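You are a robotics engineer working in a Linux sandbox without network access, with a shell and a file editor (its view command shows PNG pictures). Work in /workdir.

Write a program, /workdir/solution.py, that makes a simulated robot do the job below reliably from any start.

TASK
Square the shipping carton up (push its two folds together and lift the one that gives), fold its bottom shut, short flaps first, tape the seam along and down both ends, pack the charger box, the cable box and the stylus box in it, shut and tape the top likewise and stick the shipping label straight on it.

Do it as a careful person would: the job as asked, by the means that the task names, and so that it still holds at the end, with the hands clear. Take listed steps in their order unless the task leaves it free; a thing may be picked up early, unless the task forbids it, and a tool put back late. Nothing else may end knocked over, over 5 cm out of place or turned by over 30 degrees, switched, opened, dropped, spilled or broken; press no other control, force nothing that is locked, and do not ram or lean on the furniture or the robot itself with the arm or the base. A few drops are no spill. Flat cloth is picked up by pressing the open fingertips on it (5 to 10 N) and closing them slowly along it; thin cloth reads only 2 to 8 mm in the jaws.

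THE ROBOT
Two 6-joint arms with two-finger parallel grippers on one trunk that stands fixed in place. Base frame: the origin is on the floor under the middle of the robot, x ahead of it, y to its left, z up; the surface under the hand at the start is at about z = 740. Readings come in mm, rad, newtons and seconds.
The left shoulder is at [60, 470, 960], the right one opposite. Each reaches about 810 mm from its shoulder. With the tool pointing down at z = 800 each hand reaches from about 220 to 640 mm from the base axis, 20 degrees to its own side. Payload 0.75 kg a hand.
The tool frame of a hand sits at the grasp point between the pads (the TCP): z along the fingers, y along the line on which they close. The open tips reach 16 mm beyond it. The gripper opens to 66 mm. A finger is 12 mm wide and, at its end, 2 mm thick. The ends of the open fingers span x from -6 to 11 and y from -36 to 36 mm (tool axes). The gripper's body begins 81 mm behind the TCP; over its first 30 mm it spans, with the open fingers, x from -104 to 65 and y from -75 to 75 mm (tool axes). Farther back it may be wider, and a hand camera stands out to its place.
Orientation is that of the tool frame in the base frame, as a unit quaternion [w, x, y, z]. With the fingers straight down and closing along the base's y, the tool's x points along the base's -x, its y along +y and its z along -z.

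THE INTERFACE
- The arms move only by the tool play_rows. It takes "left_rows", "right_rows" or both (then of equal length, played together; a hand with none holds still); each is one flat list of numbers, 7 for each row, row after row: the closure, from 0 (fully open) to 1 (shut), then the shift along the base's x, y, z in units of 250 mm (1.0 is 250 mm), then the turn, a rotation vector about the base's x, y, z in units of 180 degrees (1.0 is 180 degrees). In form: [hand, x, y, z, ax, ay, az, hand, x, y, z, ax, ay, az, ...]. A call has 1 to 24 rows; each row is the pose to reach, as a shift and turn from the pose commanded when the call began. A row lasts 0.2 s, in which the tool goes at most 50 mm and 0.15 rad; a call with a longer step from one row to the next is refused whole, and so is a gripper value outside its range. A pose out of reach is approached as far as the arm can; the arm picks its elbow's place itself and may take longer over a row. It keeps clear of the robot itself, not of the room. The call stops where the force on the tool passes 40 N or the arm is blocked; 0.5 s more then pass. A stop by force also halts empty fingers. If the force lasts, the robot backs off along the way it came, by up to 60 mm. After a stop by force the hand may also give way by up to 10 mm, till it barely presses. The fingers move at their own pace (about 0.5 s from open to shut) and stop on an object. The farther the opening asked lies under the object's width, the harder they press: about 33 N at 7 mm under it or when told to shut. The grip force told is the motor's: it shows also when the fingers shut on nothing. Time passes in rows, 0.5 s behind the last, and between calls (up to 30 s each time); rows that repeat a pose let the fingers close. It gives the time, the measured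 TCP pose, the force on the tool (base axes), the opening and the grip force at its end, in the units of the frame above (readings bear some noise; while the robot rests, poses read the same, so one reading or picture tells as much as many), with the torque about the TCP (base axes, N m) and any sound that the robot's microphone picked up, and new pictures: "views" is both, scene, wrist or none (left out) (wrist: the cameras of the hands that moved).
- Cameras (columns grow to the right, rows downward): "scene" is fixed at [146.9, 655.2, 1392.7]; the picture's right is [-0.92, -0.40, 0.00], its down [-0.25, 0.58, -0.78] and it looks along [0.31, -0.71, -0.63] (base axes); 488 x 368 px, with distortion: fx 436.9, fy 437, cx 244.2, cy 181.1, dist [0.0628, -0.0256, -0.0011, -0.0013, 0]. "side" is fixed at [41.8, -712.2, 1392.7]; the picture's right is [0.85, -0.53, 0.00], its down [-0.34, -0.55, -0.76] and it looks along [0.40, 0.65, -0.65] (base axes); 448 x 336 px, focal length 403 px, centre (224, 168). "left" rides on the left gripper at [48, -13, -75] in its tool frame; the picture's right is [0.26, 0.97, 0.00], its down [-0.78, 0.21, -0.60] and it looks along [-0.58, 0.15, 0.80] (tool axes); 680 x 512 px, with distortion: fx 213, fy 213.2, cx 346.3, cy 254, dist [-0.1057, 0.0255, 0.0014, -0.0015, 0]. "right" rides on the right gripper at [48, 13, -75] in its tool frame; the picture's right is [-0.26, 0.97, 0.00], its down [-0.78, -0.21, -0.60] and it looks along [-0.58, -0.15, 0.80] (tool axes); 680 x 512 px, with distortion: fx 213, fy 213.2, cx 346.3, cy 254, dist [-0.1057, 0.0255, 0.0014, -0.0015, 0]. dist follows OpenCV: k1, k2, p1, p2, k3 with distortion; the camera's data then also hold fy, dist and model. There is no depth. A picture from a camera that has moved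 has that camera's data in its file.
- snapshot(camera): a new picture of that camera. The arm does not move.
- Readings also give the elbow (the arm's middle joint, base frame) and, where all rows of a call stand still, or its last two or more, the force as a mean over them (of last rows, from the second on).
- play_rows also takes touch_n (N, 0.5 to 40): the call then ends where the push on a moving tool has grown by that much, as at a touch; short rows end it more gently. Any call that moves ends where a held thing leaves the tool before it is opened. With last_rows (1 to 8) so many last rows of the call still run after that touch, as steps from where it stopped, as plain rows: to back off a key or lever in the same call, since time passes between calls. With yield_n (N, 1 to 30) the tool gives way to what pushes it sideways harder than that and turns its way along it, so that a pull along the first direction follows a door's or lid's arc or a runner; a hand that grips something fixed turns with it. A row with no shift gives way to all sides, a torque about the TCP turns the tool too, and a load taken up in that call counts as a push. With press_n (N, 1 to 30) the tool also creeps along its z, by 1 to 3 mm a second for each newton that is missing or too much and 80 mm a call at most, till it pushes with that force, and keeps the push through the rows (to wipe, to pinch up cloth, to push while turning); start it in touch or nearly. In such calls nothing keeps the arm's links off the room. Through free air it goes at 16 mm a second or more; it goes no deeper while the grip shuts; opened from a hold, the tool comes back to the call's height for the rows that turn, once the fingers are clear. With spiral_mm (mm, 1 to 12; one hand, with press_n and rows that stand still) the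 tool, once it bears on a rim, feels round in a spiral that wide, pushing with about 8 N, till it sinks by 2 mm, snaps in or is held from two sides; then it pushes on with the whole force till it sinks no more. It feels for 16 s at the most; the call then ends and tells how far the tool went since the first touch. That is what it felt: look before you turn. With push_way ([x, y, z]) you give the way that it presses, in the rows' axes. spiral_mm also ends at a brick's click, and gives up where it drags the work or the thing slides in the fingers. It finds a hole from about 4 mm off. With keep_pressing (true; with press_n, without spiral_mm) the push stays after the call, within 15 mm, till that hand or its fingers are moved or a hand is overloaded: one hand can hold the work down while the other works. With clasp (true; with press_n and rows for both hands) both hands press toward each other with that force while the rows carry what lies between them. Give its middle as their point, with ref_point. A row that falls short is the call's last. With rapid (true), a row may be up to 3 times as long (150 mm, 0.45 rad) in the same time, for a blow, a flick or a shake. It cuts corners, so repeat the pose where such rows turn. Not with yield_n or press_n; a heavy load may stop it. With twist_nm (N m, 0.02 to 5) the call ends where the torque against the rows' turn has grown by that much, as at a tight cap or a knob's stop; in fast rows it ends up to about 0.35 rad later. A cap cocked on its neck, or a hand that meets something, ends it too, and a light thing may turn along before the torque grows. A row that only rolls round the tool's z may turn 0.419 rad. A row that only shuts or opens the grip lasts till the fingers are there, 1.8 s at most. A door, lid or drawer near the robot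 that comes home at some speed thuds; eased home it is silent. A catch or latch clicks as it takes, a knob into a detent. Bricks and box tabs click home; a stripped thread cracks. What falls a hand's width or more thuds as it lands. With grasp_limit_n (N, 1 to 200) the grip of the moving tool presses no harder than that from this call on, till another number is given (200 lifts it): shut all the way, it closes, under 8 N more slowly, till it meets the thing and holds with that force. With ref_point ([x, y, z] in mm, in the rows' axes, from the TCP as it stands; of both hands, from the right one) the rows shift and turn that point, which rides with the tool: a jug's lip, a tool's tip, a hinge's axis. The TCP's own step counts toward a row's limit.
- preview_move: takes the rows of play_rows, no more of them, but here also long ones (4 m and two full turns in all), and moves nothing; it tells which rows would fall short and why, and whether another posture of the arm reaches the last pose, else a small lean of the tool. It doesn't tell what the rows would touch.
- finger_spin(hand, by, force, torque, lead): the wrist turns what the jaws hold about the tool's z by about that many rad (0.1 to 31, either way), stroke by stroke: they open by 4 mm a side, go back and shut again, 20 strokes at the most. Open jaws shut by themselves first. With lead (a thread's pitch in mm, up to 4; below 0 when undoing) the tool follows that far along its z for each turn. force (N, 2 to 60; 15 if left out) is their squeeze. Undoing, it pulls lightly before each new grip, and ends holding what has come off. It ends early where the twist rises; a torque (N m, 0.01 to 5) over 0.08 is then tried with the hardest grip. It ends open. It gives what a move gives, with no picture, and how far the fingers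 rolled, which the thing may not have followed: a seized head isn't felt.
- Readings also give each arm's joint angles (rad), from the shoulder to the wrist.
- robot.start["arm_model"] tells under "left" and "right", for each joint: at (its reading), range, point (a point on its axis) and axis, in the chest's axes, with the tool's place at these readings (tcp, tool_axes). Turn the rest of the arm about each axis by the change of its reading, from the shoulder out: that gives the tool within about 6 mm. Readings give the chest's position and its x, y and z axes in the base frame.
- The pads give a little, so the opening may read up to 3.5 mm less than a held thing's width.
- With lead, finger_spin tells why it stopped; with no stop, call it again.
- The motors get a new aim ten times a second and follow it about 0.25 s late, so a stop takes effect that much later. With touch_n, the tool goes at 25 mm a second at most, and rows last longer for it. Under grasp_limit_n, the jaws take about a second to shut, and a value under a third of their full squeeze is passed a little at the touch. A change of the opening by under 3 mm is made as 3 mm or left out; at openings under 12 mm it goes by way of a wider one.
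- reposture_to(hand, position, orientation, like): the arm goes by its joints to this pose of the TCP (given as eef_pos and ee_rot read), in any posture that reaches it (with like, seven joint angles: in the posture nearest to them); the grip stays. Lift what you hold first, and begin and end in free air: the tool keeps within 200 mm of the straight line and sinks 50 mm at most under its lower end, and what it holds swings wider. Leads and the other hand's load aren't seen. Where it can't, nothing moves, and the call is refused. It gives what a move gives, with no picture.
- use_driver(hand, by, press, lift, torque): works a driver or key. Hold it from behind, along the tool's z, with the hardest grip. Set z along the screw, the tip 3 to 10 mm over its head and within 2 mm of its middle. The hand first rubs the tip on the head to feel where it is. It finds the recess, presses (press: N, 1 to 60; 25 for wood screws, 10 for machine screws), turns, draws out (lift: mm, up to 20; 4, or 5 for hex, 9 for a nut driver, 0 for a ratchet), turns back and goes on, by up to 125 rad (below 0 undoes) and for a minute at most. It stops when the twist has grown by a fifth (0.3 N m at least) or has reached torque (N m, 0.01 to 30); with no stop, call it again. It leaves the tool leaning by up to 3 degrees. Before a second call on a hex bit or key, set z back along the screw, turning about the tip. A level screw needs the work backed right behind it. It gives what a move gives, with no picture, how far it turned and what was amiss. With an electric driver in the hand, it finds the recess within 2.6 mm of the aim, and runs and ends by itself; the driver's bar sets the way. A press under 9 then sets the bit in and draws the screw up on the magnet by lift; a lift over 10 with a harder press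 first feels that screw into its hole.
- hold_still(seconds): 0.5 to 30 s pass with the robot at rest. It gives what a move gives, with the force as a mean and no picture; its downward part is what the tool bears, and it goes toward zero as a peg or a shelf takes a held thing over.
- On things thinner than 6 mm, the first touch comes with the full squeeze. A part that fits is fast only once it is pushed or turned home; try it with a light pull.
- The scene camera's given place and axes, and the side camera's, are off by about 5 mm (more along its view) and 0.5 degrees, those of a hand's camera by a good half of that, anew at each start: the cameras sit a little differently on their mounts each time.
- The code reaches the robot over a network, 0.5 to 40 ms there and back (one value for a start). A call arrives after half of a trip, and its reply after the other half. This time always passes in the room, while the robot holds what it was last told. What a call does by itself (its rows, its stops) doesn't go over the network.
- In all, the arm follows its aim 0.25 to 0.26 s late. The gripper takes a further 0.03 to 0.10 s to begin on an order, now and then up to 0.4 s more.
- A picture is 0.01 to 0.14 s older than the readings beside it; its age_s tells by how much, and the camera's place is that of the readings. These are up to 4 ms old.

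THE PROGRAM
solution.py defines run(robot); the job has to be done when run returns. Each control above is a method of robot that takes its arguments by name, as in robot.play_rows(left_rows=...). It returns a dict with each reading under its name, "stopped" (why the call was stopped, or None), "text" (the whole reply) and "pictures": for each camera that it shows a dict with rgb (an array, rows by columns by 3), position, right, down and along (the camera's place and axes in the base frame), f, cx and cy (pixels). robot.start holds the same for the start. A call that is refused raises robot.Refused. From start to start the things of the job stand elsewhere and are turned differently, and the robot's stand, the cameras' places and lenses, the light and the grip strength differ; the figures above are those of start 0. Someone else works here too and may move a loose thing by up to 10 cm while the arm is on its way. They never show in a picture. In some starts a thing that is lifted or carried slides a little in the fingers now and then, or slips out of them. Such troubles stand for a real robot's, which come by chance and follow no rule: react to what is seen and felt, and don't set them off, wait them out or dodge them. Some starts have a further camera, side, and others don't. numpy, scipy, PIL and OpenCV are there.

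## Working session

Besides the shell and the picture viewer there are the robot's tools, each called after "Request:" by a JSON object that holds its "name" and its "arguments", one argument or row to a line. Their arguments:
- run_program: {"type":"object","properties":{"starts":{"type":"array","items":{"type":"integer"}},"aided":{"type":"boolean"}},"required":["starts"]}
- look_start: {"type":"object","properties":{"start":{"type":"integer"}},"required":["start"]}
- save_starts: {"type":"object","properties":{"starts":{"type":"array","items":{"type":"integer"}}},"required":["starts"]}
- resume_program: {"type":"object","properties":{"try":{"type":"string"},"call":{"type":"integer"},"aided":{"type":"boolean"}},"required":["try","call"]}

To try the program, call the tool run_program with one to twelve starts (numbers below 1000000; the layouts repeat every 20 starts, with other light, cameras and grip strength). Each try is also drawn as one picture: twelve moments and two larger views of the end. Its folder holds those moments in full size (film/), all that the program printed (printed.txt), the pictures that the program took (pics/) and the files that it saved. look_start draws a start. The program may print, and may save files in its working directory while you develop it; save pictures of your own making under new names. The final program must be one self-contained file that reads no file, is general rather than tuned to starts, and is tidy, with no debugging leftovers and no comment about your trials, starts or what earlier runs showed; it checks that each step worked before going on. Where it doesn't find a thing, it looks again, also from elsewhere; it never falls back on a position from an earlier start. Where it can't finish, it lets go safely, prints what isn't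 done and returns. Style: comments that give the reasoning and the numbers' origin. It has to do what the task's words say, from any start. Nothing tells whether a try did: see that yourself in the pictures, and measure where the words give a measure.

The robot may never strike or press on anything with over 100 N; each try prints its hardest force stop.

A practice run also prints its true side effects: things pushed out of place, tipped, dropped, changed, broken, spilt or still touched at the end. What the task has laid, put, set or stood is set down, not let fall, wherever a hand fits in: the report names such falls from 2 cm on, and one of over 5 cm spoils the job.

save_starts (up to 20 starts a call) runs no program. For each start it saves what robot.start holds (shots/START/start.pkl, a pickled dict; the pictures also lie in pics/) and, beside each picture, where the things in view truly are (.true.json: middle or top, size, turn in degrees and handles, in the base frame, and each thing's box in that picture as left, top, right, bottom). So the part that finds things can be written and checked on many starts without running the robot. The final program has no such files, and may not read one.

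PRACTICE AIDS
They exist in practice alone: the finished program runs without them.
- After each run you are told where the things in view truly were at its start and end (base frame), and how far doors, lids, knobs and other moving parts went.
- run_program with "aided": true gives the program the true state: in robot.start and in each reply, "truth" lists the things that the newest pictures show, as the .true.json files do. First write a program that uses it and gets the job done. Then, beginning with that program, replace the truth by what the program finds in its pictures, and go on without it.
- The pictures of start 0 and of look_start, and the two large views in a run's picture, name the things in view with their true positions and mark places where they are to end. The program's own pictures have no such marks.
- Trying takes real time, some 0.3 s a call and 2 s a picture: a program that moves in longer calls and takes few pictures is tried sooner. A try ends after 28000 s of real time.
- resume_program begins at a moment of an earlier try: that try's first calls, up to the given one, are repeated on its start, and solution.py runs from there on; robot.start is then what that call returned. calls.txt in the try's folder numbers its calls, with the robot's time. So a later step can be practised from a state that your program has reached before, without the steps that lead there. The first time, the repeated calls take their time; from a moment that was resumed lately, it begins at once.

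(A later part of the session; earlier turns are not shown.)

```bash
cd /workdir && cat src/10_geom.py src/20_motion.py
```

```text
import itertools

import numpy as np
import cv2
from scipy import ndimage, optimize
from scipy.spatial.transform import Rotation

HANDS = ("left", "right")
TABLE = 740.0                   # height of the table top (task sheet)
EX, EY, EZ = np.eye(3)


class Failed(Exception):
    """A step did not work and cannot be put right."""


# ------------------------------------------------------------------ geometry
# Poses are 4 x 4 matrices in mm; angles in the task's steps are in degrees.

def vec(*a):
    return np.array(a, float)


def unit(v):
    return np.asarray(v, float) / np.linalg.norm(v)


def pose(p=(0, 0, 0), rot=None):
    t = np.eye(4)
    t[:3, 3] = p
    if rot is not None:
        t[:3, :3] = rot
    return t


def shift(x, y, z):
    return pose((x, y, z))


def rot_of(v):
    return cv2.Rodrigues(np.asarray(v, float))[0]


def rotvec(rot):
    return Rotation.from_matrix(rot[:3, :3]).as_rotvec()


def turn(axis, degrees, about=(0, 0, 0)):
    rot = rot_of(unit(axis) * np.radians(degrees))
    return pose(np.asarray(about, float) - rot @ about, rot)


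def inv(t):
    return pose(-t[:3, :3].T @ t[:3, 3], t[:3, :3].T)


def at(t, points):
    return np.asarray(points, float) @ t[:3, :3].T + t[:3, 3]


def moved(t, d):
    return pose(t[:3, 3] + d, t[:3, :3])


def aim(p, z, y):
    """Tool pose at p with the fingers along z, closing as nearly along y as can be."""
    z = unit(z)
    y = unit(y - z * np.dot(y, z))
    return pose(p, np.column_stack([np.cross(y, z), y, z]))


def flat_pose(x, y, yaw, z=TABLE):
    return shift(x, y, z) @ turn(EZ, yaw)


def yaw_of(t):
    return np.degrees(np.arctan2(t[1, 0], t[0, 0]))


def wrap(degrees, period=360.0):
    return (degrees + period / 2) % period - period / 2


def gap(a, b):
    """Distance in mm and angle in rad between two poses."""
    cos = (np.sum(a[:3, :3] * b[:3, :3]) - 1) / 2
    return np.linalg.norm(a[:3, 3] - b[:3, 3]), np.arccos(np.clip(cos, -1, 1))


def blend(a, b, s):
    step = rot_of(s * rotvec(b[:3, :3] @ a[:3, :3].T))
    return pose(a[:3, 3] + s * (b[:3, 3] - a[:3, 3]), step @ a[:3, :3])


def nudged(t, d):
    """The pose shifted by d[:3] and turned about its own origin by the rotation vector d[3:]."""
    return pose(t[:3, 3] + d[:3], rot_of(d[3:6]) @ t[:3, :3])


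def offset(a, b):
    """The six numbers that nudge a into b."""
    return np.r_[b[:3, 3] - a[:3, 3], rotvec(b[:3, :3] @ a[:3, :3].T)]


# ---------------------------------------------------------------- kinematics
# Link lengths and joint ranges as robot.start["arm_model"] gives them; its third joint is fixed.

SIDE = {"left": -1, "right": 1}
UPPER_OUT, UPPER, FOREARM, HAND = 60.0, 300.0, 300.0, 199.7
# Two ranges are cut short: the elbow stays out of the room behind the robot, and bent, since near the
# stretched arm the joints' friction reads as 40 N on the tool.
LIMITS = np.array([[-3.054, 3.054], [-0.9, 1.221], [0.6, 3.106],
                   [-3.054, 3.054], [-1.832, 2.199], [-3.054, 3.054]])
TOOL_AXES = np.array([[0, 0, 1.0], [0, 1, 0], [-1, 0, 0]])


def tipped(p, heading, dip, roll=0, tip=(4, 0, 16)):
    """Tool pose that has its point tip at p; at roll 0 the jaws are level and the camera is underneath."""
    return pose(p) @ turn(EZ, heading) @ turn(EY, dip) @ pose(rot=TOOL_AXES) @ turn(EZ, roll) @ pose(-vec(*tip))


def shoulder(hand):
    return vec(60, -470 * SIDE[hand], 960)


def spin(axis, a):
    c, s = np.cos(a), np.sin(a)
    return np.array([[[1, 0, 0], [0, c, -s], [0, s, c]], [[c, 0, s], [0, 1, 0], [-s, 0, c]],
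                     [[c, -s, 0], [s, c, 0], [0, 0, 1]]][axis])


def chain(hand, q):
    """Tool pose, the six joint axes and a point on each."""
    s, top = SIDE[hand], shoulder(hand)
    waist = spin(2, s * q[0])
    elbow = top + waist @ spin(1, q[1]) @ (UPPER_OUT, 0, UPPER)
    fore = waist @ spin(1, q[1] + q[2] - np.pi / 2)
    wrist = elbow + FOREARM * fore[:, 0]
    rolled = fore @ spin(0, s * q[3])
    last = rolled @ spin(1, q[4]) @ spin(0, s * q[5])
    axes = np.array([s * EZ, waist[:, 1], waist[:, 1], s * fore[:, 0], rolled[:, 1], s * last[:, 0]])
    points = np.array([top, top, elbow, wrist, wrist, wrist])
    return pose(wrist + HAND * last[:, 0], last @ TOOL_AXES), axes, points


def forward(hand, q):
    return chain(hand, q)[0]


def jacobian(hand, q):
    tool, axes, points = chain(hand, q)
    return np.vstack([np.cross(axes, tool[:3, 3] - points).T, axes.T])


def inverse(hand, tool, flip=False):
    """Joint angles with the elbow up; beyond reach the elbow's angle comes out under its limit."""
    s = SIDE[hand]
    w = tool[:3, 3] - HAND * tool[:3, 2] - shoulder(hand)
    heading, out = np.arctan2(w[1], w[0]), np.hypot(w[0], w[1])
    upper, crook = np.hypot(UPPER_OUT, UPPER), np.arctan2(UPPER_OUT, UPPER)
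    cos = (w @ w - upper ** 2 - FOREARM ** 2) / (2 * upper * FOREARM)
    bend = np.arccos(np.clip(cos, -1, 1))
    lift = np.arctan2(out, w[2]) - crook - np.arctan2(FOREARM * np.sin(bend), upper + FOREARM * np.cos(bend))
    elbow = bend + crook if cos <= 1 else 1 - cos
    m = (spin(2, heading) @ spin(1, lift + bend + crook - np.pi / 2)).T @ tool[:3, :3] @ TOOL_AXES.T
    f = -1 if flip else 1
    return vec(s * heading, lift, elbow, s * np.arctan2(f * m[1, 0], -f * m[2, 0]),
               f * np.arccos(np.clip(m[0, 0], -1, 1)), s * np.arctan2(f * m[0, 1], f * m[0, 2]))


# ----------------------------------------------------------------------- arms
# The readings come from the motors. What truly holds differs from them by a fixed offset in each
# joint and a shift of the arm's foot, and the hand's camera sits a little off its place. All poses
# in the task's steps are true ones; Arm converts.

ROW_UNITS = vec(250, 250, 250, np.pi, np.pi, np.pi)
STICTION = vec(3, 10, 7.5, 4, 4, 3) / 1000       # rad that each joint trails its command, measured
SAG = vec(0, 67, 15, 85, 85, 0) / 1e6            # rad for each mm of lever, measured


class Arm:
    def __init__(self, hand):
        self.hand = hand
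        self.error = np.zeros(15)     # joint offsets (6), shift of the foot (3), camera mount (6)
        self.trim = np.zeros(6)       # what the joints sag beyond the friction model, rad
        self.friction = STICTION
        self.opening = 66.0
        self.load = np.zeros((0, 4))  # balls round what the hand holds, in the tool frame

    def read(self, reply):
        w, x, y, z = reply[self.hand + "_ee_rot"]
        self.reading = pose(reply[self.hand + "_eef_pos"], Rotation.from_quat([x, y, z, w]).as_matrix())
        self.joints = np.array(reply[self.hand + "_joint angles"])[[0, 1, 3, 4, 5, 6]]
        self.force = np.array(reply[self.hand + "_force"])
        self.width = reply[self.hand + "_opening"]

    def forget(self):
        """At the start and after a stop the robot's command is the pose that it reads."""
        self.sent, self.q, self.way = self.reading, self.joints, np.zeros(6)

    def true(self, q, error=None):
        error = self.error if error is None else error
        return moved(forward(self.hand, q + error[:6]), error[6:9])

    @property
    def tool(self):
        """Where the tool truly is."""
        return self.true(self.joints) @ inv(forward(self.hand, self.joints)) @ self.reading

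    @property
    def goal(self):
        """Where the tool was last told to be."""
        return self.true(self.q)

    def solve(self, tool, flip):
        return inverse(self.hand, moved(tool, -self.error[6:9]), flip) - self.error[:6]

    def trace(self, poses, q):
        """Joint angles along the poses, going on from q; angles run on past their limits."""
        path = []
        for tool in poses:
            both = [self.solve(tool, flip) for flip in (False, True)]
            both = [q + wrap(b - q, 2 * np.pi) for b in both]
            q = min(both, key=lambda b: np.abs(b - q).sum())
            path.append(q)

    def command(self, q, blocked=False):
        """The pose to ask for so that the joints, which trail and sag, come to q; blocked ones do not turn."""
        if not blocked:
            self.way = np.clip(self.way + (q - self.q) / 0.002, -1, 1)
        self.q = q
        # Sag and the shoulder's friction grow with the lever (mm) of the weight beyond each joint.
        tool, axes, points = chain(self.hand, q)
        middles = np.tile((points[3] + tool[:3, 3]) / 2, (6, 1))
        middles[1] = 0.35 * points[2] + 0.4 * points[3] + 0.25 * tool[:3, 3]
        lever = (np.cross(middles - points, -EZ) * axes).sum(1)
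        self.friction = STICTION + vec(0, 23e-6, 0, 0, 0, 0) * np.abs(lever)
        return forward(self.hand, q + self.way * self.friction - SAG * lever + self.trim)

    def balls(self, q, opening=None):
        """Balls (x, y, z, radius) that cover the arm, its hand and its load."""
        half = (self.opening if opening is None else opening) / 2
        tool, _, points = chain(self.hand, q + self.error[:6])
        fingers = [(x, s * (half + y), z, r) for s in (-1, 1) for x, y, z, r in FINGER]
        local = np.vstack([fingers, BODY, (48, 13 * SIDE[self.hand], -80, 21), self.load])
        links = [points[3] + s * (points[2] - points[3]) for s in np.linspace(0, 1, 7)] + [(points[1] + points[2]) / 2]
        centres = np.vstack([at(tool, local[:, :3]), links]) + self.error[6:9]
        return np.c_[centres, np.r_[local[:, 3], 40, 40, 42, 42, 42, 45, 55, 55]]


# The gripper as balls in the tool frame, from the task sheet and from the hands' views of each other.
FINGER = [(2, 1, 12, 4), (3, 3, 0, 7), (5, 7, -18, 12), (8, 12, -42, 20), (6, 14, -68, 22)]
BODY = [(-5, y, -100, 26) for y in (-56, -28, 0, 28, 56)] + [
    (-55, 0, -108, 28), (-82, 0, -108, 27), (0, 0, -135, 40), (0, 0, -170, 40)]


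def block(frame, size, centre=(0, 0, 0)):
    """An obstacle: the inverse of its pose and half its size."""
    return inv(frame @ pose(centre)), np.asarray(size, float) / 2


def clearance(balls, blocks, others=None):
    """The least gap between the balls and the blocks or the other balls."""
    frames, halves = np.array([b[0] for b in blocks]), np.array([b[1] for b in blocks])
    out = np.abs(balls[:, :3] @ frames[:, :3, :3].transpose(0, 2, 1) + frames[:, None, :3, 3]) - halves[:, None]
    gaps = np.linalg.norm(np.maximum(out, 0), axis=2) + np.minimum(out.max(2), 0) - balls[:, 3]
    if others is None:
        return gaps.min()
    apart = np.linalg.norm(balls[:, None, :3] - others[:, :3], axis=2) - balls[:, 3:] - others[:, 3]
    return min(gaps.min(), apart.min())


def slack(path):
    """How far the joints stay from their limits, in rad."""
    return min((path - LIMITS[:, 0]).min(), (LIMITS[:, 1] - path).min())


def densify(waypoints, mm, rad):
    """Straight lines through the waypoints ({hand: poses}) in steps that all hands take together."""
    lists = list(waypoints.values())
    out = [[] for _ in lists]
    for i in range(1, len(lists[0])):
        steps = int(max(max(np.divide(gap(w[i - 1], w[i]), (mm, rad))) for w in lists)) + 1
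        for rows, w in zip(out, lists):
            rows += [blend(w[i - 1], w[i], (k + 1) / steps) for k in range(steps)]
    return dict(zip(waypoints, out))


def between(a, b, rad):
    steps = int(np.abs((b - a) * (2, 2, 1.5, 1, 1, 0.7)).max() / rad) + 1
    return [a + (b - a) * (k + 1) / steps for k in range(steps)]


def find_way(start, goal, free):
    """Joint waypoints from start to goal by two random trees that grow together (RRT-Connect)."""
    def open_line(a, b):
        return all(free(q) for q in between(a, b, 0.05))

    if open_line(start, goal):
        return [start, goal]
    random = np.random.default_rng(0)
    trees = [[[start]], [[goal]]]
    for round_ in range(1500):
        spread = vec(0.4, 0.5, 0.5, 0.6, 0.6, 0.6) * (0.5 + round_ / 150)
        target = start + (goal - start) * random.uniform(-0.1, 1.1) + random.normal(size=6) * spread
        target = np.clip(target, LIMITS[:, 0] + 0.1, LIMITS[:, 1] - 0.1)
        ends = []
        for tree in trees[::1 if round_ % 2 else -1]:
            branch = min(tree, key=lambda b: np.abs(b[-1] - target).sum())
            reached = list(itertools.takewhile(free, between(branch[-1], target, 0.05)))
            if not reached:
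                break
            tree.append(branch + [reached[-1]])
            ends.append(reached[-1])
            target = reached[-1]
        if len(ends) == 2 and np.allclose(*ends):
            way = trees[0][-1] + trees[1][-1][-2::-1]
            way = [start] + [q for a, b in zip(way, way[1:]) for q in between(a, b, 0.3)]
            short = [0]
            while short[-1] < len(way) - 1:
                short.append(next((k for k in range(len(way) - 1, short[-1] + 1, -1)
                                   if open_line(way[short[-1]], way[k])), short[-1] + 1))
            return [way[k] for k in short]
    raise Failed("no free way for the arm")


class Rig:
    """Both arms, and the things that they have to keep clear of."""

    def __init__(self, robot):
        self.robot = robot
        self.arms = {hand: Arm(hand) for hand in HANDS}
        self.take(robot.start)
        for arm in self.arms.values():
            arm.forget()
        # The robot's platform has its top at z = 833 and its front at x = 175.
        self.things = {"table": [block(shift(400, 0, TABLE - 100), (3000, 3000, 200))],
                       "robot": [block(shift(0, 0, 815), (350, 1240, 40))]
                       + [block(pose(shoulder(h)), (190, 190, 200), (0, 0, -60)) for h in HANDS]}

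    def take(self, reply):
        self.reply = reply
        for arm in self.arms.values():
            arm.read(reply)

    def other(self, hand):
        return self.arms[HANDS[hand == "left"]]

    def blocks(self, ignore=()):
        return [b for name, group in self.things.items() if name not in ignore for b in group]

    def room(self, hand, q, ignore=(), opening=None):
        """The gap between this arm at q and all else."""
        other = self.other(hand)
        return clearance(self.arms[hand].balls(q, opening)[:-2], self.blocks(ignore),
                         None if "arm" in ignore else other.balls(other.q))

    def play(self, paths, rest=0, blocked=False, **options):
        """Run joint paths of equal length. False if the robot stopped on the way."""
        arms = [self.arms[hand] for hand in paths]
        rows = densify({a.hand: [a.sent] + [a.command(q, blocked) for q in paths[a.hand]] for a in arms}, 48, 0.145)
        rows = {hand: poses + poses[-1:] * rest for hand, poses in rows.items()}
        for first in range(0, len(rows[arms[0].hand]), 24):
            part = {a.hand + "_rows": [float(x) for t in rows[a.hand][first:first + 24]
                                       for x in (1 - a.opening / 66, *offset(a.sent, t) / ROW_UNITS)] for a in arms}
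            self.take(self.robot.play_rows(**part, **options))
            if self.reply["stopped"]:
                for arm in self.arms.values():
                    arm.forget()
                return False
            if "out of reach" in self.reply["text"]:
                # The call has ended at a pose that is not told; a move to where it is makes it known.
                for arm in arms:
                    self.reposture(arm.hand, arm.joints)
                return False
            for arm in arms:
                arm.sent = rows[arm.hand][first:first + 24][-1]
        return True

    def line(self, waypoints, speed=100, rest=0, **options):
        """Straight lines through true poses ({hand: pose or poses}), at about this speed in mm/s."""
        waypoints = {hand: [self.arms[hand].goal] + list(np.reshape(w, (-1, 4, 4))) for hand, w in waypoints.items()}
        paths = {hand: self.arms[hand].trace(poses, self.arms[hand].q)
                 for hand, poses in densify(waypoints, speed / 5, min(speed / 1200, 0.12)).items()}
        if min(slack(path) for path in paths.values()) < -0.01:
            raise Failed("a move lies out of the arm's reach")
        return self.play(paths, rest, **options)

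    def settle(self, *hands, within=1.5, tries=4):
        """Take out what the joints still lack; only for hands that touch nothing."""
        for _ in range(tries):
            arms = [a for a in map(self.arms.get, hands) if gap(a.tool, a.goal)[0] > within]
            if not arms:
                return
            before = [arm.joints for arm in arms]
            for arm in arms:
                # A joint has to cross its band of friction before it turns; most of that is given at once.
                lack = arm.q - arm.trace([arm.tool], arm.q)[0]
                across = np.where(np.abs(lack) > 0.002, 0.6 * (np.sign(lack) - arm.way), 0)
                arm.way = arm.way + across
                arm.trim = np.clip(arm.trim + lack, -0.06, 0.06)
            self.play({arm.hand: [arm.q] for arm in arms})
            for arm, joints in zip(arms, before):
                way = np.where(np.abs(arm.joints - joints) > 0.0015, np.sign(arm.joints - joints), arm.way)
                arm.trim, arm.way = arm.trim + (arm.way - way) * arm.friction, way

    def grip(self, openings, rest=0, **options):
        for hand, opening in openings.items():
            self.arms[hand].opening = opening
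        return self.play({hand: [self.arms[hand].q] for hand in openings}, rest, **options)

    def rate(self, hand, poses, ignore=(), opening=None, enough=15):
        """The better wrist posture for a run of poses: (merit, first joint angles, least gap)."""
        arm = self.arms[hand]
        poses = [poses[0]] + densify({hand: poses}, 25, 0.15)[hand]
        best = (-np.inf, None, -np.inf)
        for flip in (False, True):
            path = arm.trace(poses, arm.solve(poses[0], flip))
            spare = slack(path)
            if spare < 0.03 or np.abs(path[:, 4]).min() < 0.12:
                continue
            gap_ = min(self.room(hand, q, ignore, opening) for q in path)
            # A straight wrist swings round fast, so it costs merit, as do joints near their ends.
            swing = np.abs(np.diff(path[:, 3])).max(initial=0)
            merit = (min(gap_, enough) + 30 * min(spare, 0.25) - 60 * max(swing - 0.25, 0)
                     - 0.5 * np.abs(path[0] - arm.q).sum() - 2 * max(np.abs(path[:, 3]).max() - 1.6, 0))
            best = max(best, (merit, path[0], gap_), key=lambda b: b[0])
        return best

    def best(self, hand, runs, ignore=(), opening=None, enough=15):
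        """Of several runs of poses the best one's number, its first joint angles and its least gap."""
        rated = [self.rate(hand, run, ignore, opening, enough) for run in runs]
        k = max(range(len(runs)), key=lambda k: rated[k][0])
        return k, rated[k][1], rated[k][2]

    def approach(self, hand, runs, ignore=(), least=0, opening=None):
        """Go to where the best of the runs begins; gives its number."""
        k, q, gap_ = self.best(hand, runs, ignore, opening)
        print("   approach", hand, k, "of", len(runs), "gap %.0f" % gap_, q)
        if gap_ < least:
            raise Failed("the %s hand has no room" % hand)
        self.travel(hand, q)
        self.settle(hand)
        return k

    def move(self, waypoints, speed=100, rest=0, **options):
        """A line that nothing should stop."""
        if not self.line(waypoints, speed, rest, **options):
            raise Failed("a move was stopped (%s)" % (self.reply["stopped"] or "out of reach"))

    def travel(self, hand, goal, ignore=(), margin=30):
        """Go to joint angles, or to a pose, round all that is known to stand in the way."""
        arm = self.arms[hand]
        if np.ndim(goal) == 2:
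            goal = self.rate(hand, [goal], ignore)[1]
            if goal is None:
                raise Failed("a place lies out of the arm's reach")
        ends = [(arm.true(q), self.room(hand, q, ignore)) for q in (arm.q, goal)]

        def free(q):
            # The margin narrows toward an end that is itself close to something.
            tool = arm.true(q)
            need = min(margin, *(gap_ - 2 + 0.15 * gap(tool, end)[0] for end, gap_ in ends))
            return self.room(hand, q, ignore) >= need

        way = find_way(arm.q, goal, free)
        path = [q for a, b in zip(way, way[1:]) for q in between(a, b, 0.11)]
        # Poses do not tell the wrist which way to bend on from straight; there it goes by its joints.
        straight = ndimage.binary_dilation([abs(q[4]) < 0.15 for q in path])
        for by_joints, run in itertools.groupby(zip(straight, path), key=lambda s: s[0]):
            run = [q for _, q in run]
            if not (all(self.reposture(hand, q) for q in run[::-6][::-1]) if by_joints else self.play({hand: run})):
                raise Failed("the %s arm did not get through" % hand)

    def reposture(self, hand, q):
        arm, tool = self.arms[hand], forward(hand, q)
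        x, y, z, w = Rotation.from_matrix(tool[:3, :3]).as_quat()
        self.take(self.robot.reposture_to(hand=hand, position=tool[:3, 3].tolist(), orientation=[w, x, y, z],
                                          like=np.insert(q, 2, 0).tolist()))
        for stopped in self.arms.values() if self.reply["stopped"] else [arm]:
            stopped.forget()
        return not self.reply["stopped"]
```

```bash
cd /workdir && cat src/30_view.py src/40_calibrate.py src/45_carton.py src/60_boxes.py
```

```text
# ------------------------------------------------------------------- pictures

class View:
    """A picture with its camera's lens and pose (x right, y down, z along)."""

    def __init__(self, picture):
        self.rgb = np.asarray(picture["rgb"], np.float32)
        # Differences of logarithms depend neither on the brightness nor on the colour cast.
        self.log = np.log(cv2.GaussianBlur(self.rgb, (0, 0), 0.8) + 6)
        self.focal = vec(picture["f"], picture.get("fy", picture["f"]))
        self.centre = vec(picture["cx"], picture["cy"])
        self.dist = np.asarray(picture.get("dist", np.zeros(5)), float)
        u, _, v = np.linalg.svd(np.column_stack([picture["right"], picture["down"], picture["along"]]))
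        self.camera = pose(picture["position"], u @ v)
        self.free = np.ones(self.rgb.shape[:2], np.uint8)

    def project(self, points, camera=None):
        """Pixels of points; far off the picture for those behind the lens or outside its field."""
        camera = self.camera if camera is None else camera
        c = (points - camera[:3, 3]) @ camera[:3, :3]
        depth = np.maximum(c[..., 2], 1.0)
        x, y = c[..., 0] / depth, c[..., 1] / depth
        r2 = x * x + y * y
        k1, k2, p1, p2 = self.dist[:4]
        scale = 1 + k1 * r2 + k2 * r2 * r2
        pixels = np.stack([x * scale + 2 * p1 * x * y + p2 * (r2 + 2 * x * x),
                           y * scale + p1 * (r2 + 2 * y * y) + 2 * p2 * x * y], -1) * self.focal + self.centre
        pixels[(c[..., 2] <= 1) | (r2 > (6 if k2 > 0 else 1))] = -1000
        return pixels

    def rays(self, pixels):
        """Directions in the base frame that the pixels look along."""
        lens = np.array([[self.focal[0], 0, self.centre[0]], [0, self.focal[1], self.centre[1]], [0, 0, 1]])
        plain = cv2.undistortPointsIter(np.asarray(pixels, float).reshape(-1, 1, 2), lens, self.dist, None, None,
                                        (cv2.TERM_CRITERIA_COUNT, 30, 0))[:, 0]
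        return np.c_[plain, np.ones(len(plain))] @ self.camera[:3, :3].T

    def on_plane(self, pixels, height):
        rays = self.rays(pixels)
        eye = self.camera[:3, 3]
        return eye + rays * ((height - eye[2]) / np.minimum(rays[:, 2], -1e-3))[:, None]

    def sample(self, image, pixels, border=0):
        flat = np.asarray(pixels, np.float32).reshape(-1, 2)
        padded = np.r_[flat, np.zeros((-len(flat) % 1024, 2), np.float32)].reshape(-1, 1024, 2)
        out = cv2.remap(image, padded, None, cv2.INTER_LINEAR, borderValue=border)
        return out.reshape((-1,) + image.shape[2:])[:len(flat)].reshape(pixels.shape[:-1] + image.shape[2:])

    def sees(self, pixels):
        return self.sample(self.free * 255, pixels) == 255

    def hide(self, balls):
        """Mark what lies behind these balls as not seen."""
        height, width = self.free.shape
        grid = np.dstack(np.meshgrid(np.arange(1.5, width, 4), np.arange(1.5, height, 4)))
        hidden = behind(self.camera[:3, 3], self.rays(grid), balls).reshape(grid.shape[:2])
        self.free[np.kron(hidden, np.ones((4, 4)))[:height, :width] > 0] = 0

    def across(self, points, tangents, camera=None):
        """Pixels of points on edges, and the edges' normals there: outward where a face lies to the left."""
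        pixels = self.project(points, camera)
        along = self.project(points + tangents, camera) - pixels
        along /= np.linalg.norm(along, axis=-1, keepdims=True) + 1e-9
        return pixels, np.stack([-along[..., 1], along[..., 0]], -1)

    def edges(self, image, points, tangents, reach, camera=None, signed=True, least=0.05):
        """The strongest step of the image within reach (pixels) across each edge point."""
        pixels, normals = self.across(points, tangents, camera)
        s = np.arange(-reach - 1.5, reach + 1.6, 0.5)
        grid = pixels[:, None] + normals[:, None] * s[:, None]
        sideways = normals[:, None, ::-1] * (1.5, -1.5)
        profile = sum(self.sample(image, grid + k * sideways) for k in (-1, 0, 1)) / 3
        step, s = profile[:, :-4] - profile[:, 4:], s[2:-2]
        step = step if signed else np.linalg.norm(step.reshape(step.shape[:2] + (-1,)), axis=2)
        # Very strong steps count little more than clear ones, so that the nearer of two wins.
        k = np.argmax(np.minimum(step, 0.3 + 0.2 * step) * np.exp(-0.5 * (s / reach) ** 2), 1).clip(1, len(s) - 2)
        a, b, c = (step[np.arange(len(k)), k + d] for d in (-1, 0, 1))
        found = s[k] + 0.5 * np.clip((a - c) / (2 * (a - 2 * b + c) - 1e-9), -0.5, 0.5)
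        seen = self.sees(grid).all(1)
        return pixels + normals * found[:, None], normals, seen & (b > least) & (b >= np.maximum(a, c)), seen


def behind(eye, rays, balls):
    """Which rays from the eye meet one of the balls (those round the eye itself apart)."""
    centres = balls[:, :3] - eye
    distance = np.linalg.norm(centres, axis=1)
    cos = np.sqrt(1 - np.minimum(balls[:, 3] / distance, 1) ** 2)
    outside = distance > balls[:, 3] + 5
    rays = rays / np.linalg.norm(rays, axis=1, keepdims=True)
    return (rays @ (centres / distance[:, None]).T > cos)[:, outside].any(1)


def edge_points(segments, count):
    """Points spread over the segments, and the segments' directions at them."""
    segments = np.asarray(segments, float)
    s = np.linspace(0.07, 0.93, count)[:, None]
    points = segments[:, None, 0] * (1 - s) + segments[:, None, 1] * s
    along = segments[:, 1] - segments[:, 0]
    return points.reshape(-1, 3), np.repeat(along / np.linalg.norm(along, axis=1, keepdims=True), count, 0)


def placed_camera(view, arm, error=None):
    """The true pose of a hand's camera when it took the view."""
    error = arm.error if error is None else error
    told = inv(forward(arm.hand, view.joints)) @ view.told
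    return arm.true(view.joints, error) @ nudged(told, error[9:])


def look(rig, hand):
    arm = rig.arms[hand]
    view = View(rig.robot.snapshot(camera=hand)["pictures"][hand])
    view.hand, view.told, view.joints = hand, view.camera, arm.joints
    view.camera = placed_camera(view, arm)
    view.hide(np.vstack([a.balls(a.joints, a.width) for a in rig.arms.values()]))
    return view


def viewpoints(rig, hand, target, distances, tilts, count=400):
    """Joint angles, found by chance, at which the hand points at the target from free air."""
    arm, random, found = rig.arms[hand], np.random.default_rng(1), []
    for _ in range(count):
        z = (turn(EZ, random.uniform(0, 360)) @ turn(EX, random.uniform(*tilts)))[:3, :3] @ -EZ
        tool = aim(target - z * random.uniform(*distances), z, random.normal(size=3))
        for flip in (False, True):
            q = arm.solve(tool, flip)
            if slack(q) > 0.2 and abs(q[3]) < 1.5 and abs(q[5]) < 2.2 and abs(q[4]) > 0.25 and rig.room(hand, q) > 30:
                found.append(q)
    return found


# ---------------------------------------------------------------- calibration
# The flat carton is the pattern. Its frame: origin on the table under its middle, x toward the top
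# flaps, y toward the left fold. It is 370 x 254 mm; the long flaps reach to 127, the short to 123.

def flat_outline():
    """The flat carton's upper edges, the card to their left; the first ten make the outline."""
    def top(x, y):
        return x, y, 12.5 if y < 35 else 11.5 - 0.03 * (y - 38)
    outline = [(127, -182, 127, 32), (123, 38, 123, 182), (53, -182, 127, -182), (123, 182, 53, 182)]
    slots = [(127, 32, 53, 32), (53, 38, 123, 38)]
    folds = [(-48, -185, 48, -185), (48, 185, -48, 185)]

    def mirrored(lines):
        return lines + [(-c, d, -a, b) for a, b, c, d in lines]
    return [(top(a, b), top(c, d)) for a, b, c, d in mirrored(outline) + folds + mirrored(slots)]


def card_image(view):
    """Card is brighter than the wood, and yellower."""
    return 2 * view.log[..., 1] - view.log[..., 0]


def slopes(view, image, blur):
    smooth = cv2.GaussianBlur(image, (0, 0), blur)
    return np.dstack([cv2.Sobel(smooth, cv2.CV_32F, *d) / 8 * view.free for d in ((1, 0), (0, 1))])


def find_flat(view, x=(230, 600), y=(-480, -60), yaw=(-40, 50)):
    """The flat carton's pose that fits the view best, roughly."""
    slope = slopes(view, card_image(view), 3.5)
    points, tangents = edge_points(flat_outline()[:10], 5)
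    spots = np.dstack(np.meshgrid(np.arange(*x, 8), np.arange(*y, 8), TABLE)[:3]).reshape(-1, 1, 3)
    best = (-np.inf, None)
    for angle in np.arange(*yaw, 3):
        turned = turn(EZ, angle)
        pixels, normals = view.across(spots + at(turned, points), at(turned, tangents))
        score = np.clip(-(view.sample(slope, pixels) * normals).sum(2), -0.01, 0.025).sum(1)
        best = max(best, (score.max(), pose(spots[score.argmax(), 0]) @ turned), key=lambda b: b[0])
    return best[1]


def locate_camera(view, flat, degrees):
    """The camera's pose over the flat carton and its covariance; None if the edges do not fit."""
    points, tangents = edge_points(flat_outline(), 14)
    points, tangents = at(flat, points), tangents @ flat[:3, :3].T
    image = card_image(view)
    slope = slopes(view, image, 2.5)

    def score(d):
        pixels, normals = view.across(points[:140:2], tangents[:140:2], nudged(view.camera, d))
        return np.clip(-(view.sample(slope, pixels) * normals).sum(1), 0, 0.03).sum()

    steps = np.radians(np.arange(-degrees, degrees + 0.1, 1.5))
    d = max((vec(0, 0, 0, *w) for w in itertools.product(steps, repeat=3)), key=score)
    for reach in (12, 10, 7, 5, 3, 2.5):
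        pixels, normals, good, seen = view.edges(image, points, tangents, reach, nudged(view.camera, d))
        good[140:] &= reach <= 5
        if good.sum() < 40:
            return None

        def misfit(d):
            return np.r_[((view.project(points, nudged(view.camera, d)) - pixels) * normals).sum(1)[good], d[:3] / 30]

        fit = optimize.least_squares(misfit, d, loss="soft_l1", f_scale=reach / 6, x_scale=[1] * 3 + [0.005] * 3)
        d = fit.x
    if (np.abs(fit.fun) < 0.7).sum() < 0.65 * seen.sum():
        return None
    return inv(flat) @ nudged(view.camera, d), np.linalg.inv(fit.jac.T @ fit.jac)


# How large each error may be, from the task sheet: joints (rad), foot, camera place (mm) and axes.
ERROR_SIZE = np.r_[np.radians([0.5, 0.5, 0.5, 3, 3, 3]), 4, 4, 4, 2.5, 2.5, 2.5, np.radians([0.3] * 3)]


def adjust(rig, sightings, flat):
    """Fit the arms' errors and the carton's pose to the sightings; gives that pose and their misfits."""
    noise = np.diag(np.r_[[0.7] * 3, [0.002] * 3] ** 2)
    weights = [np.linalg.inv(np.linalg.cholesky(spread + noise)) for _, _, spread in sightings]

    def misfit(x):
        errors = dict(zip(HANDS, x[3:].reshape(2, -1) * ERROR_SIZE))
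        return np.concatenate([weight @ offset(placed_camera(view, rig.arms[view.hand], errors[view.hand]),
                                               flat_pose(*x[:3]) @ seen)
                               for (view, seen, _), weight in zip(sightings, weights)] + [x[3:]])

    start = np.concatenate([flat[:2, 3], [yaw_of(flat)]] + [rig.arms[hand].error / ERROR_SIZE for hand in HANDS])
    fit = optimize.least_squares(misfit, start, loss="soft_l1", f_scale=2.5)
    for hand, error in zip(HANDS, fit.x[3:].reshape(2, -1) * ERROR_SIZE):
        rig.arms[hand].error = error
    return flat_pose(*fit.x[:3]), np.linalg.norm(fit.fun[:6 * len(sightings)].reshape(-1, 6), axis=1)


def park(rig, hand):
    """High up on the hand's own side, out of the other's way."""
    rig.travel(hand, vec(0.35, -0.35, 1.75, 0, 1.65, 0.35))


def calibrate(rig):
    """Look at the flat carton from many postures. Gives its pose and the views."""
    views, sightings, flat = [], [], None
    for hand in HANDS:
        rig.reposture(hand, rig.arms[hand].joints)
    rig.travel("right", aim((330, -270, 1090), (0.1, 0, -1), EY))
    park(rig, "left")
    for hand in ("right", "left"):
        arm = rig.arms[hand]
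        if flat is None:
            flat = find_flat(look(rig, hand))
        choice = viewpoints(rig, hand, flat[:3, 3], (220, 420), (0, 60), 1500)
        visited, count = [], 0
        while count < 7 and len(visited) < 14 and choice:
            # Postures that differ most tell the joints' errors apart best.
            q = max(choice, key=lambda q: min((np.linalg.norm((q - v) * (2, 2, 2, 1, 1, 0.5)) for v in visited),
                                              default=-np.abs(q - arm.q).sum()))
            visited.append(q)
            rig.travel(hand, q)
            views.append(look(rig, hand))
            sighting = locate_camera(views[-1], flat, 3 if count >= 2 else 9)
            if sighting is not None:
                count += 1
                sightings.append((views[-1],) + sighting)
                flat, misfits = adjust(rig, sightings, flat)
        park(rig, hand)
    print(len(views), np.round(misfits, 1))
    for view in views:
        view.camera = placed_camera(view, rig.arms[view.hand])
    return flat, views


# ----------------------------------------------------------------- the carton
# Its frame: origin in its middle, y along the seams toward its left end, z toward the flaps that
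# are worked on. The sizes are measured on the flat carton; the walls are hinged at their inner faces.

LONG, WIDE, BOARD, FLAP = 220.0, 150.0, 3.5, 76.0
FAR, LEFT, NEAR, RIGHT = range(4)
RIM = (50.5, 47.0, 50.5, 47.0)          # the flaps' creases, from the middle
SPAN = (LONG, WIDE, LONG, WIDE)
UPPER_FLAPS, LOWER_FLAPS = 0, 1


class Carton:
    def __init__(self, frame, skew=0.0):
        self.frame = frame
        self.skew = skew                 # degrees by which the end walls stand off square
        self.flaps = np.zeros((2, 4))    # degrees by which each flap is folded in

    def wall(self, side):
        """A wall's frame: origin in the middle of the board, x outward, z as the carton's."""
        s = np.radians(self.skew)
        place = (shift(0, LONG / 2, 0) @ turn(EZ, 90 + self.skew) if side % 2
                 else shift(WIDE / 2 * np.cos(s), WIDE / 2 * np.sin(s), 0))
        return self.frame @ turn(EZ, 180 * (side // 2)) @ place @ shift(BOARD / 2, 0, 0)

    def flap(self, side, end=UPPER_FLAPS, angle=None):
        """A flap's frame: origin in the middle of its crease, x out of its outer face, z toward its edge."""
        angle = self.flaps[end, side] if angle is None else angle
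        return self.wall(side) @ turn(EX, 180 * end) @ shift(0, 0, RIM[side]) @ turn(EY, -angle)

    def panels(self):
        """Middle and size of each wall and flap."""
        return [(self.wall(k), (BOARD, SPAN[k], 2 * RIM[k])) for k in range(4)] + [
            (self.flap(k, end) @ shift(0, 0, FLAP / 2), (BOARD, SPAN[k] - 6, FLAP)) for end in (0, 1) for k in range(4)]

    def blocks(self):
        return [block(*panel) for panel in self.panels()]


# ------------------------------------------------------------------ the boxes

CONTACT = (2, 0, 12)        # the fingers toe in, so they hold at this point of the tool frame
GENTLE, FIRM = 12, 200      # grip limits in N: for the light boxes, and none


def grasps(box, tilts=(0, 10, -10, 20, -20, 30, -30)):
    """Tool poses in the box's frame: from above across its width, the tips 13 mm down its sides."""
    return [shift(0, 0, box.size[2] / 2 - 9) @ turn(EY, tilt) @ aim((0, 0, 0), -EZ, s * EY) @ pose(-vec(*CONTACT))
            for tilt in tilts for s in (1, -1)]


def can_take(job, hand, box, frame):
    runs = [[moved(frame @ grasp, 90 * EZ), frame @ grasp] for grasp in grasps(box)]
    return job.rig.best(hand, runs, (box.name, "table", "arm"), box.size[1] + 14)[2] > 3


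def free_spots(job, box, keep_out, near):
    """Places on the table with room for the box and the fingers, those nearest to a point first."""
    blocks = job.rig.blocks((box.name, "table")) + keep_out
    length, width, height = box.size
    balls = np.array([(x, 0, 0) for x in np.linspace(width - length, length - width, 5) / 2])
    spots = [flat_pose(x, y, yaw, TABLE + height / 2) for x in range(220, 600, 20) for y in range(-160, 440, 20)
             for yaw in (0, 45, 90, 135)]
    for spot in sorted(spots, key=lambda s: np.linalg.norm(s[:2, 3] - near)):
        centres = at(spot, balls)
        if (min(centres[:, 0].min() - job.front, job.left_edge - centres[:, 1].max()) > width / 2 + 15
                and clearance(np.c_[centres, np.full(5, width / 2 + 25)], blocks) > 0):
            yield spot


def carry(job, hand, box, ends, height=95):
    """Take the box and set it down at the best of these frames. False if it was not where thought, or got lost."""
    rig, arm = job.rig, job.rig.arms[hand]
    ways = [(grasp, end) for grasp in grasps(box) for end in ends]

    def run(grasp, end):
        start, end = box.frame @ grasp, end @ grasp
        return [moved(start, 70 * EZ), start, moved(start, height * EZ),
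                moved(end, (start[2, 3] + height - end[2, 3]) * EZ), end]

    rig.grip({hand: 66}, grasp_limit_n=FIRM)
    grasp, end = ways[rig.approach(hand, [run(*way) for way in ways], (box.name, "table"), -3, box.size[1] + 8)]
    before = box.frame
    if not sight_box(job, hand, box) or np.any(np.array(gap(before, box.frame)) > (15, 0.2)):
        return False
    above, start, lifted, over, _ = run(grasp, end)
    rig.grip({hand: min(box.size[1] + 16, 66)})
    rig.move({hand: [above, moved(start, 25 * EZ)]})
    rig.settle(hand)
    rig.move({hand: start}, 60)
    rig.grip({hand: 0}, grasp_limit_n=GENTLE)
    held = (abs(arm.width - box.size[1] + 2) < 5 and rig.line({hand: [lifted, over]}, 150)
            and abs(arm.width - box.size[1] + 2) < 5)
    grasp = sight_held_box(job, hand, box, grasp) if held else None
    if grasp is None:
        rig.grip({hand: 66}, grasp_limit_n=FIRM)
        rig.move({hand: moved(arm.goal, max(lifted[2, 3] - arm.goal[2, 3], 0) * EZ)})
        return False
    rig.move({hand: [moved(end @ grasp, (over[2, 3] - (end @ grasp)[2, 3]) * EZ), moved(end @ grasp, 25 * EZ)]})
    rig.settle(hand)
    rig.line({hand: end @ grasp}, 50)
    rig.grip({hand: box.size[1] + 7}, grasp_limit_n=FIRM)
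    rig.move({hand: over})
    job.put(box, flat_pose(*end[:2, 3], yaw_of(end), end[2, 3]))
    return True


def put_aside(job, hand, box, keep_out, near, next_hand):
    """Carry the box to a free spot at which the next hand can take it."""
    for count, spot in zip(range(150), free_spots(job, box, keep_out, near)):
        if all(can_take(job, h, box, spot) for h in {hand, next_hand}):
            return carry(job, hand, box, [spot, spot @ turn(EZ, 180)])
    raise Failed("no free spot for the " + box.name)


def hand_over(job, hand, box):
    """Put the box where both hands reach."""
    return put_aside(job, hand, box, [], vec(job.front + 90, 20), HANDS[hand == "left"])


def clear_away(job, keep_out):
    """Move the boxes that lie in the zones of the work to the left part of the table."""
    for _ in range(12):
        in_way = [box for box in job.boxes.values() if clearance(box.balls(), keep_out) < 0]
        if not in_way:
            return
        # The leftmost first, so that the middle is free when one has to be handed over.
        box = max(in_way, key=lambda b: b.frame[1, 3])
        hand = "left" if can_take(job, "left", box, box.frame) else "right"
        park(job.rig, HANDS[hand == "left"])
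        if not (put_aside(job, hand, box, keep_out, vec(job.front + 120, 260), hand) if hand == "left"
                else hand_over(job, hand, box)):
            find_box(job, box)
    raise Failed("the boxes are still in the way")


def packed_frames(job, box):
    """Where a box is let go. The stylus and cable boxes lie side by side and the charger box across both, which
    leaves the short flaps room to swing. Off the middle the hand leans, to keep its body between the flaps."""
    floor = job.carton.frame @ shift(0, 0, -RIM[LEFT] + 4)
    if box.name == "charger box":
        return [floor @ shift(0, 0, BOXES["cable box"][2] + box.size[2] / 2) @ turn(EZ, yaw) for yaw in (0, 180)]
    side = -1 if box.name == "stylus box" else 1
    return [floor @ shift(26 * side, 0, box.size[2] / 2 + box.size[1] / 2 * np.sin(np.radians(lean)))
            @ turn(EY, -side * lean) @ turn(EZ, yaw) for lean in (8, 13) for yaw in (90, -90)]


def pack(job):
    for box in job.boxes.values():
        for _ in range(8):
            hand = "right" if can_take(job, "right", box, box.frame) else "left"
            park(job.rig, HANDS[hand == "left"])
            if hand == "right":
                sight_carton(job)
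            if not (carry(job, hand, box, packed_frames(job, box), 205) if hand == "right" else hand_over(job, hand, box)):
                find_box(job, box)
            if job.holds(box):
                del job.rig.things[box.name]
                break
        else:
            raise Failed("the %s is not packed" % box.name)
```

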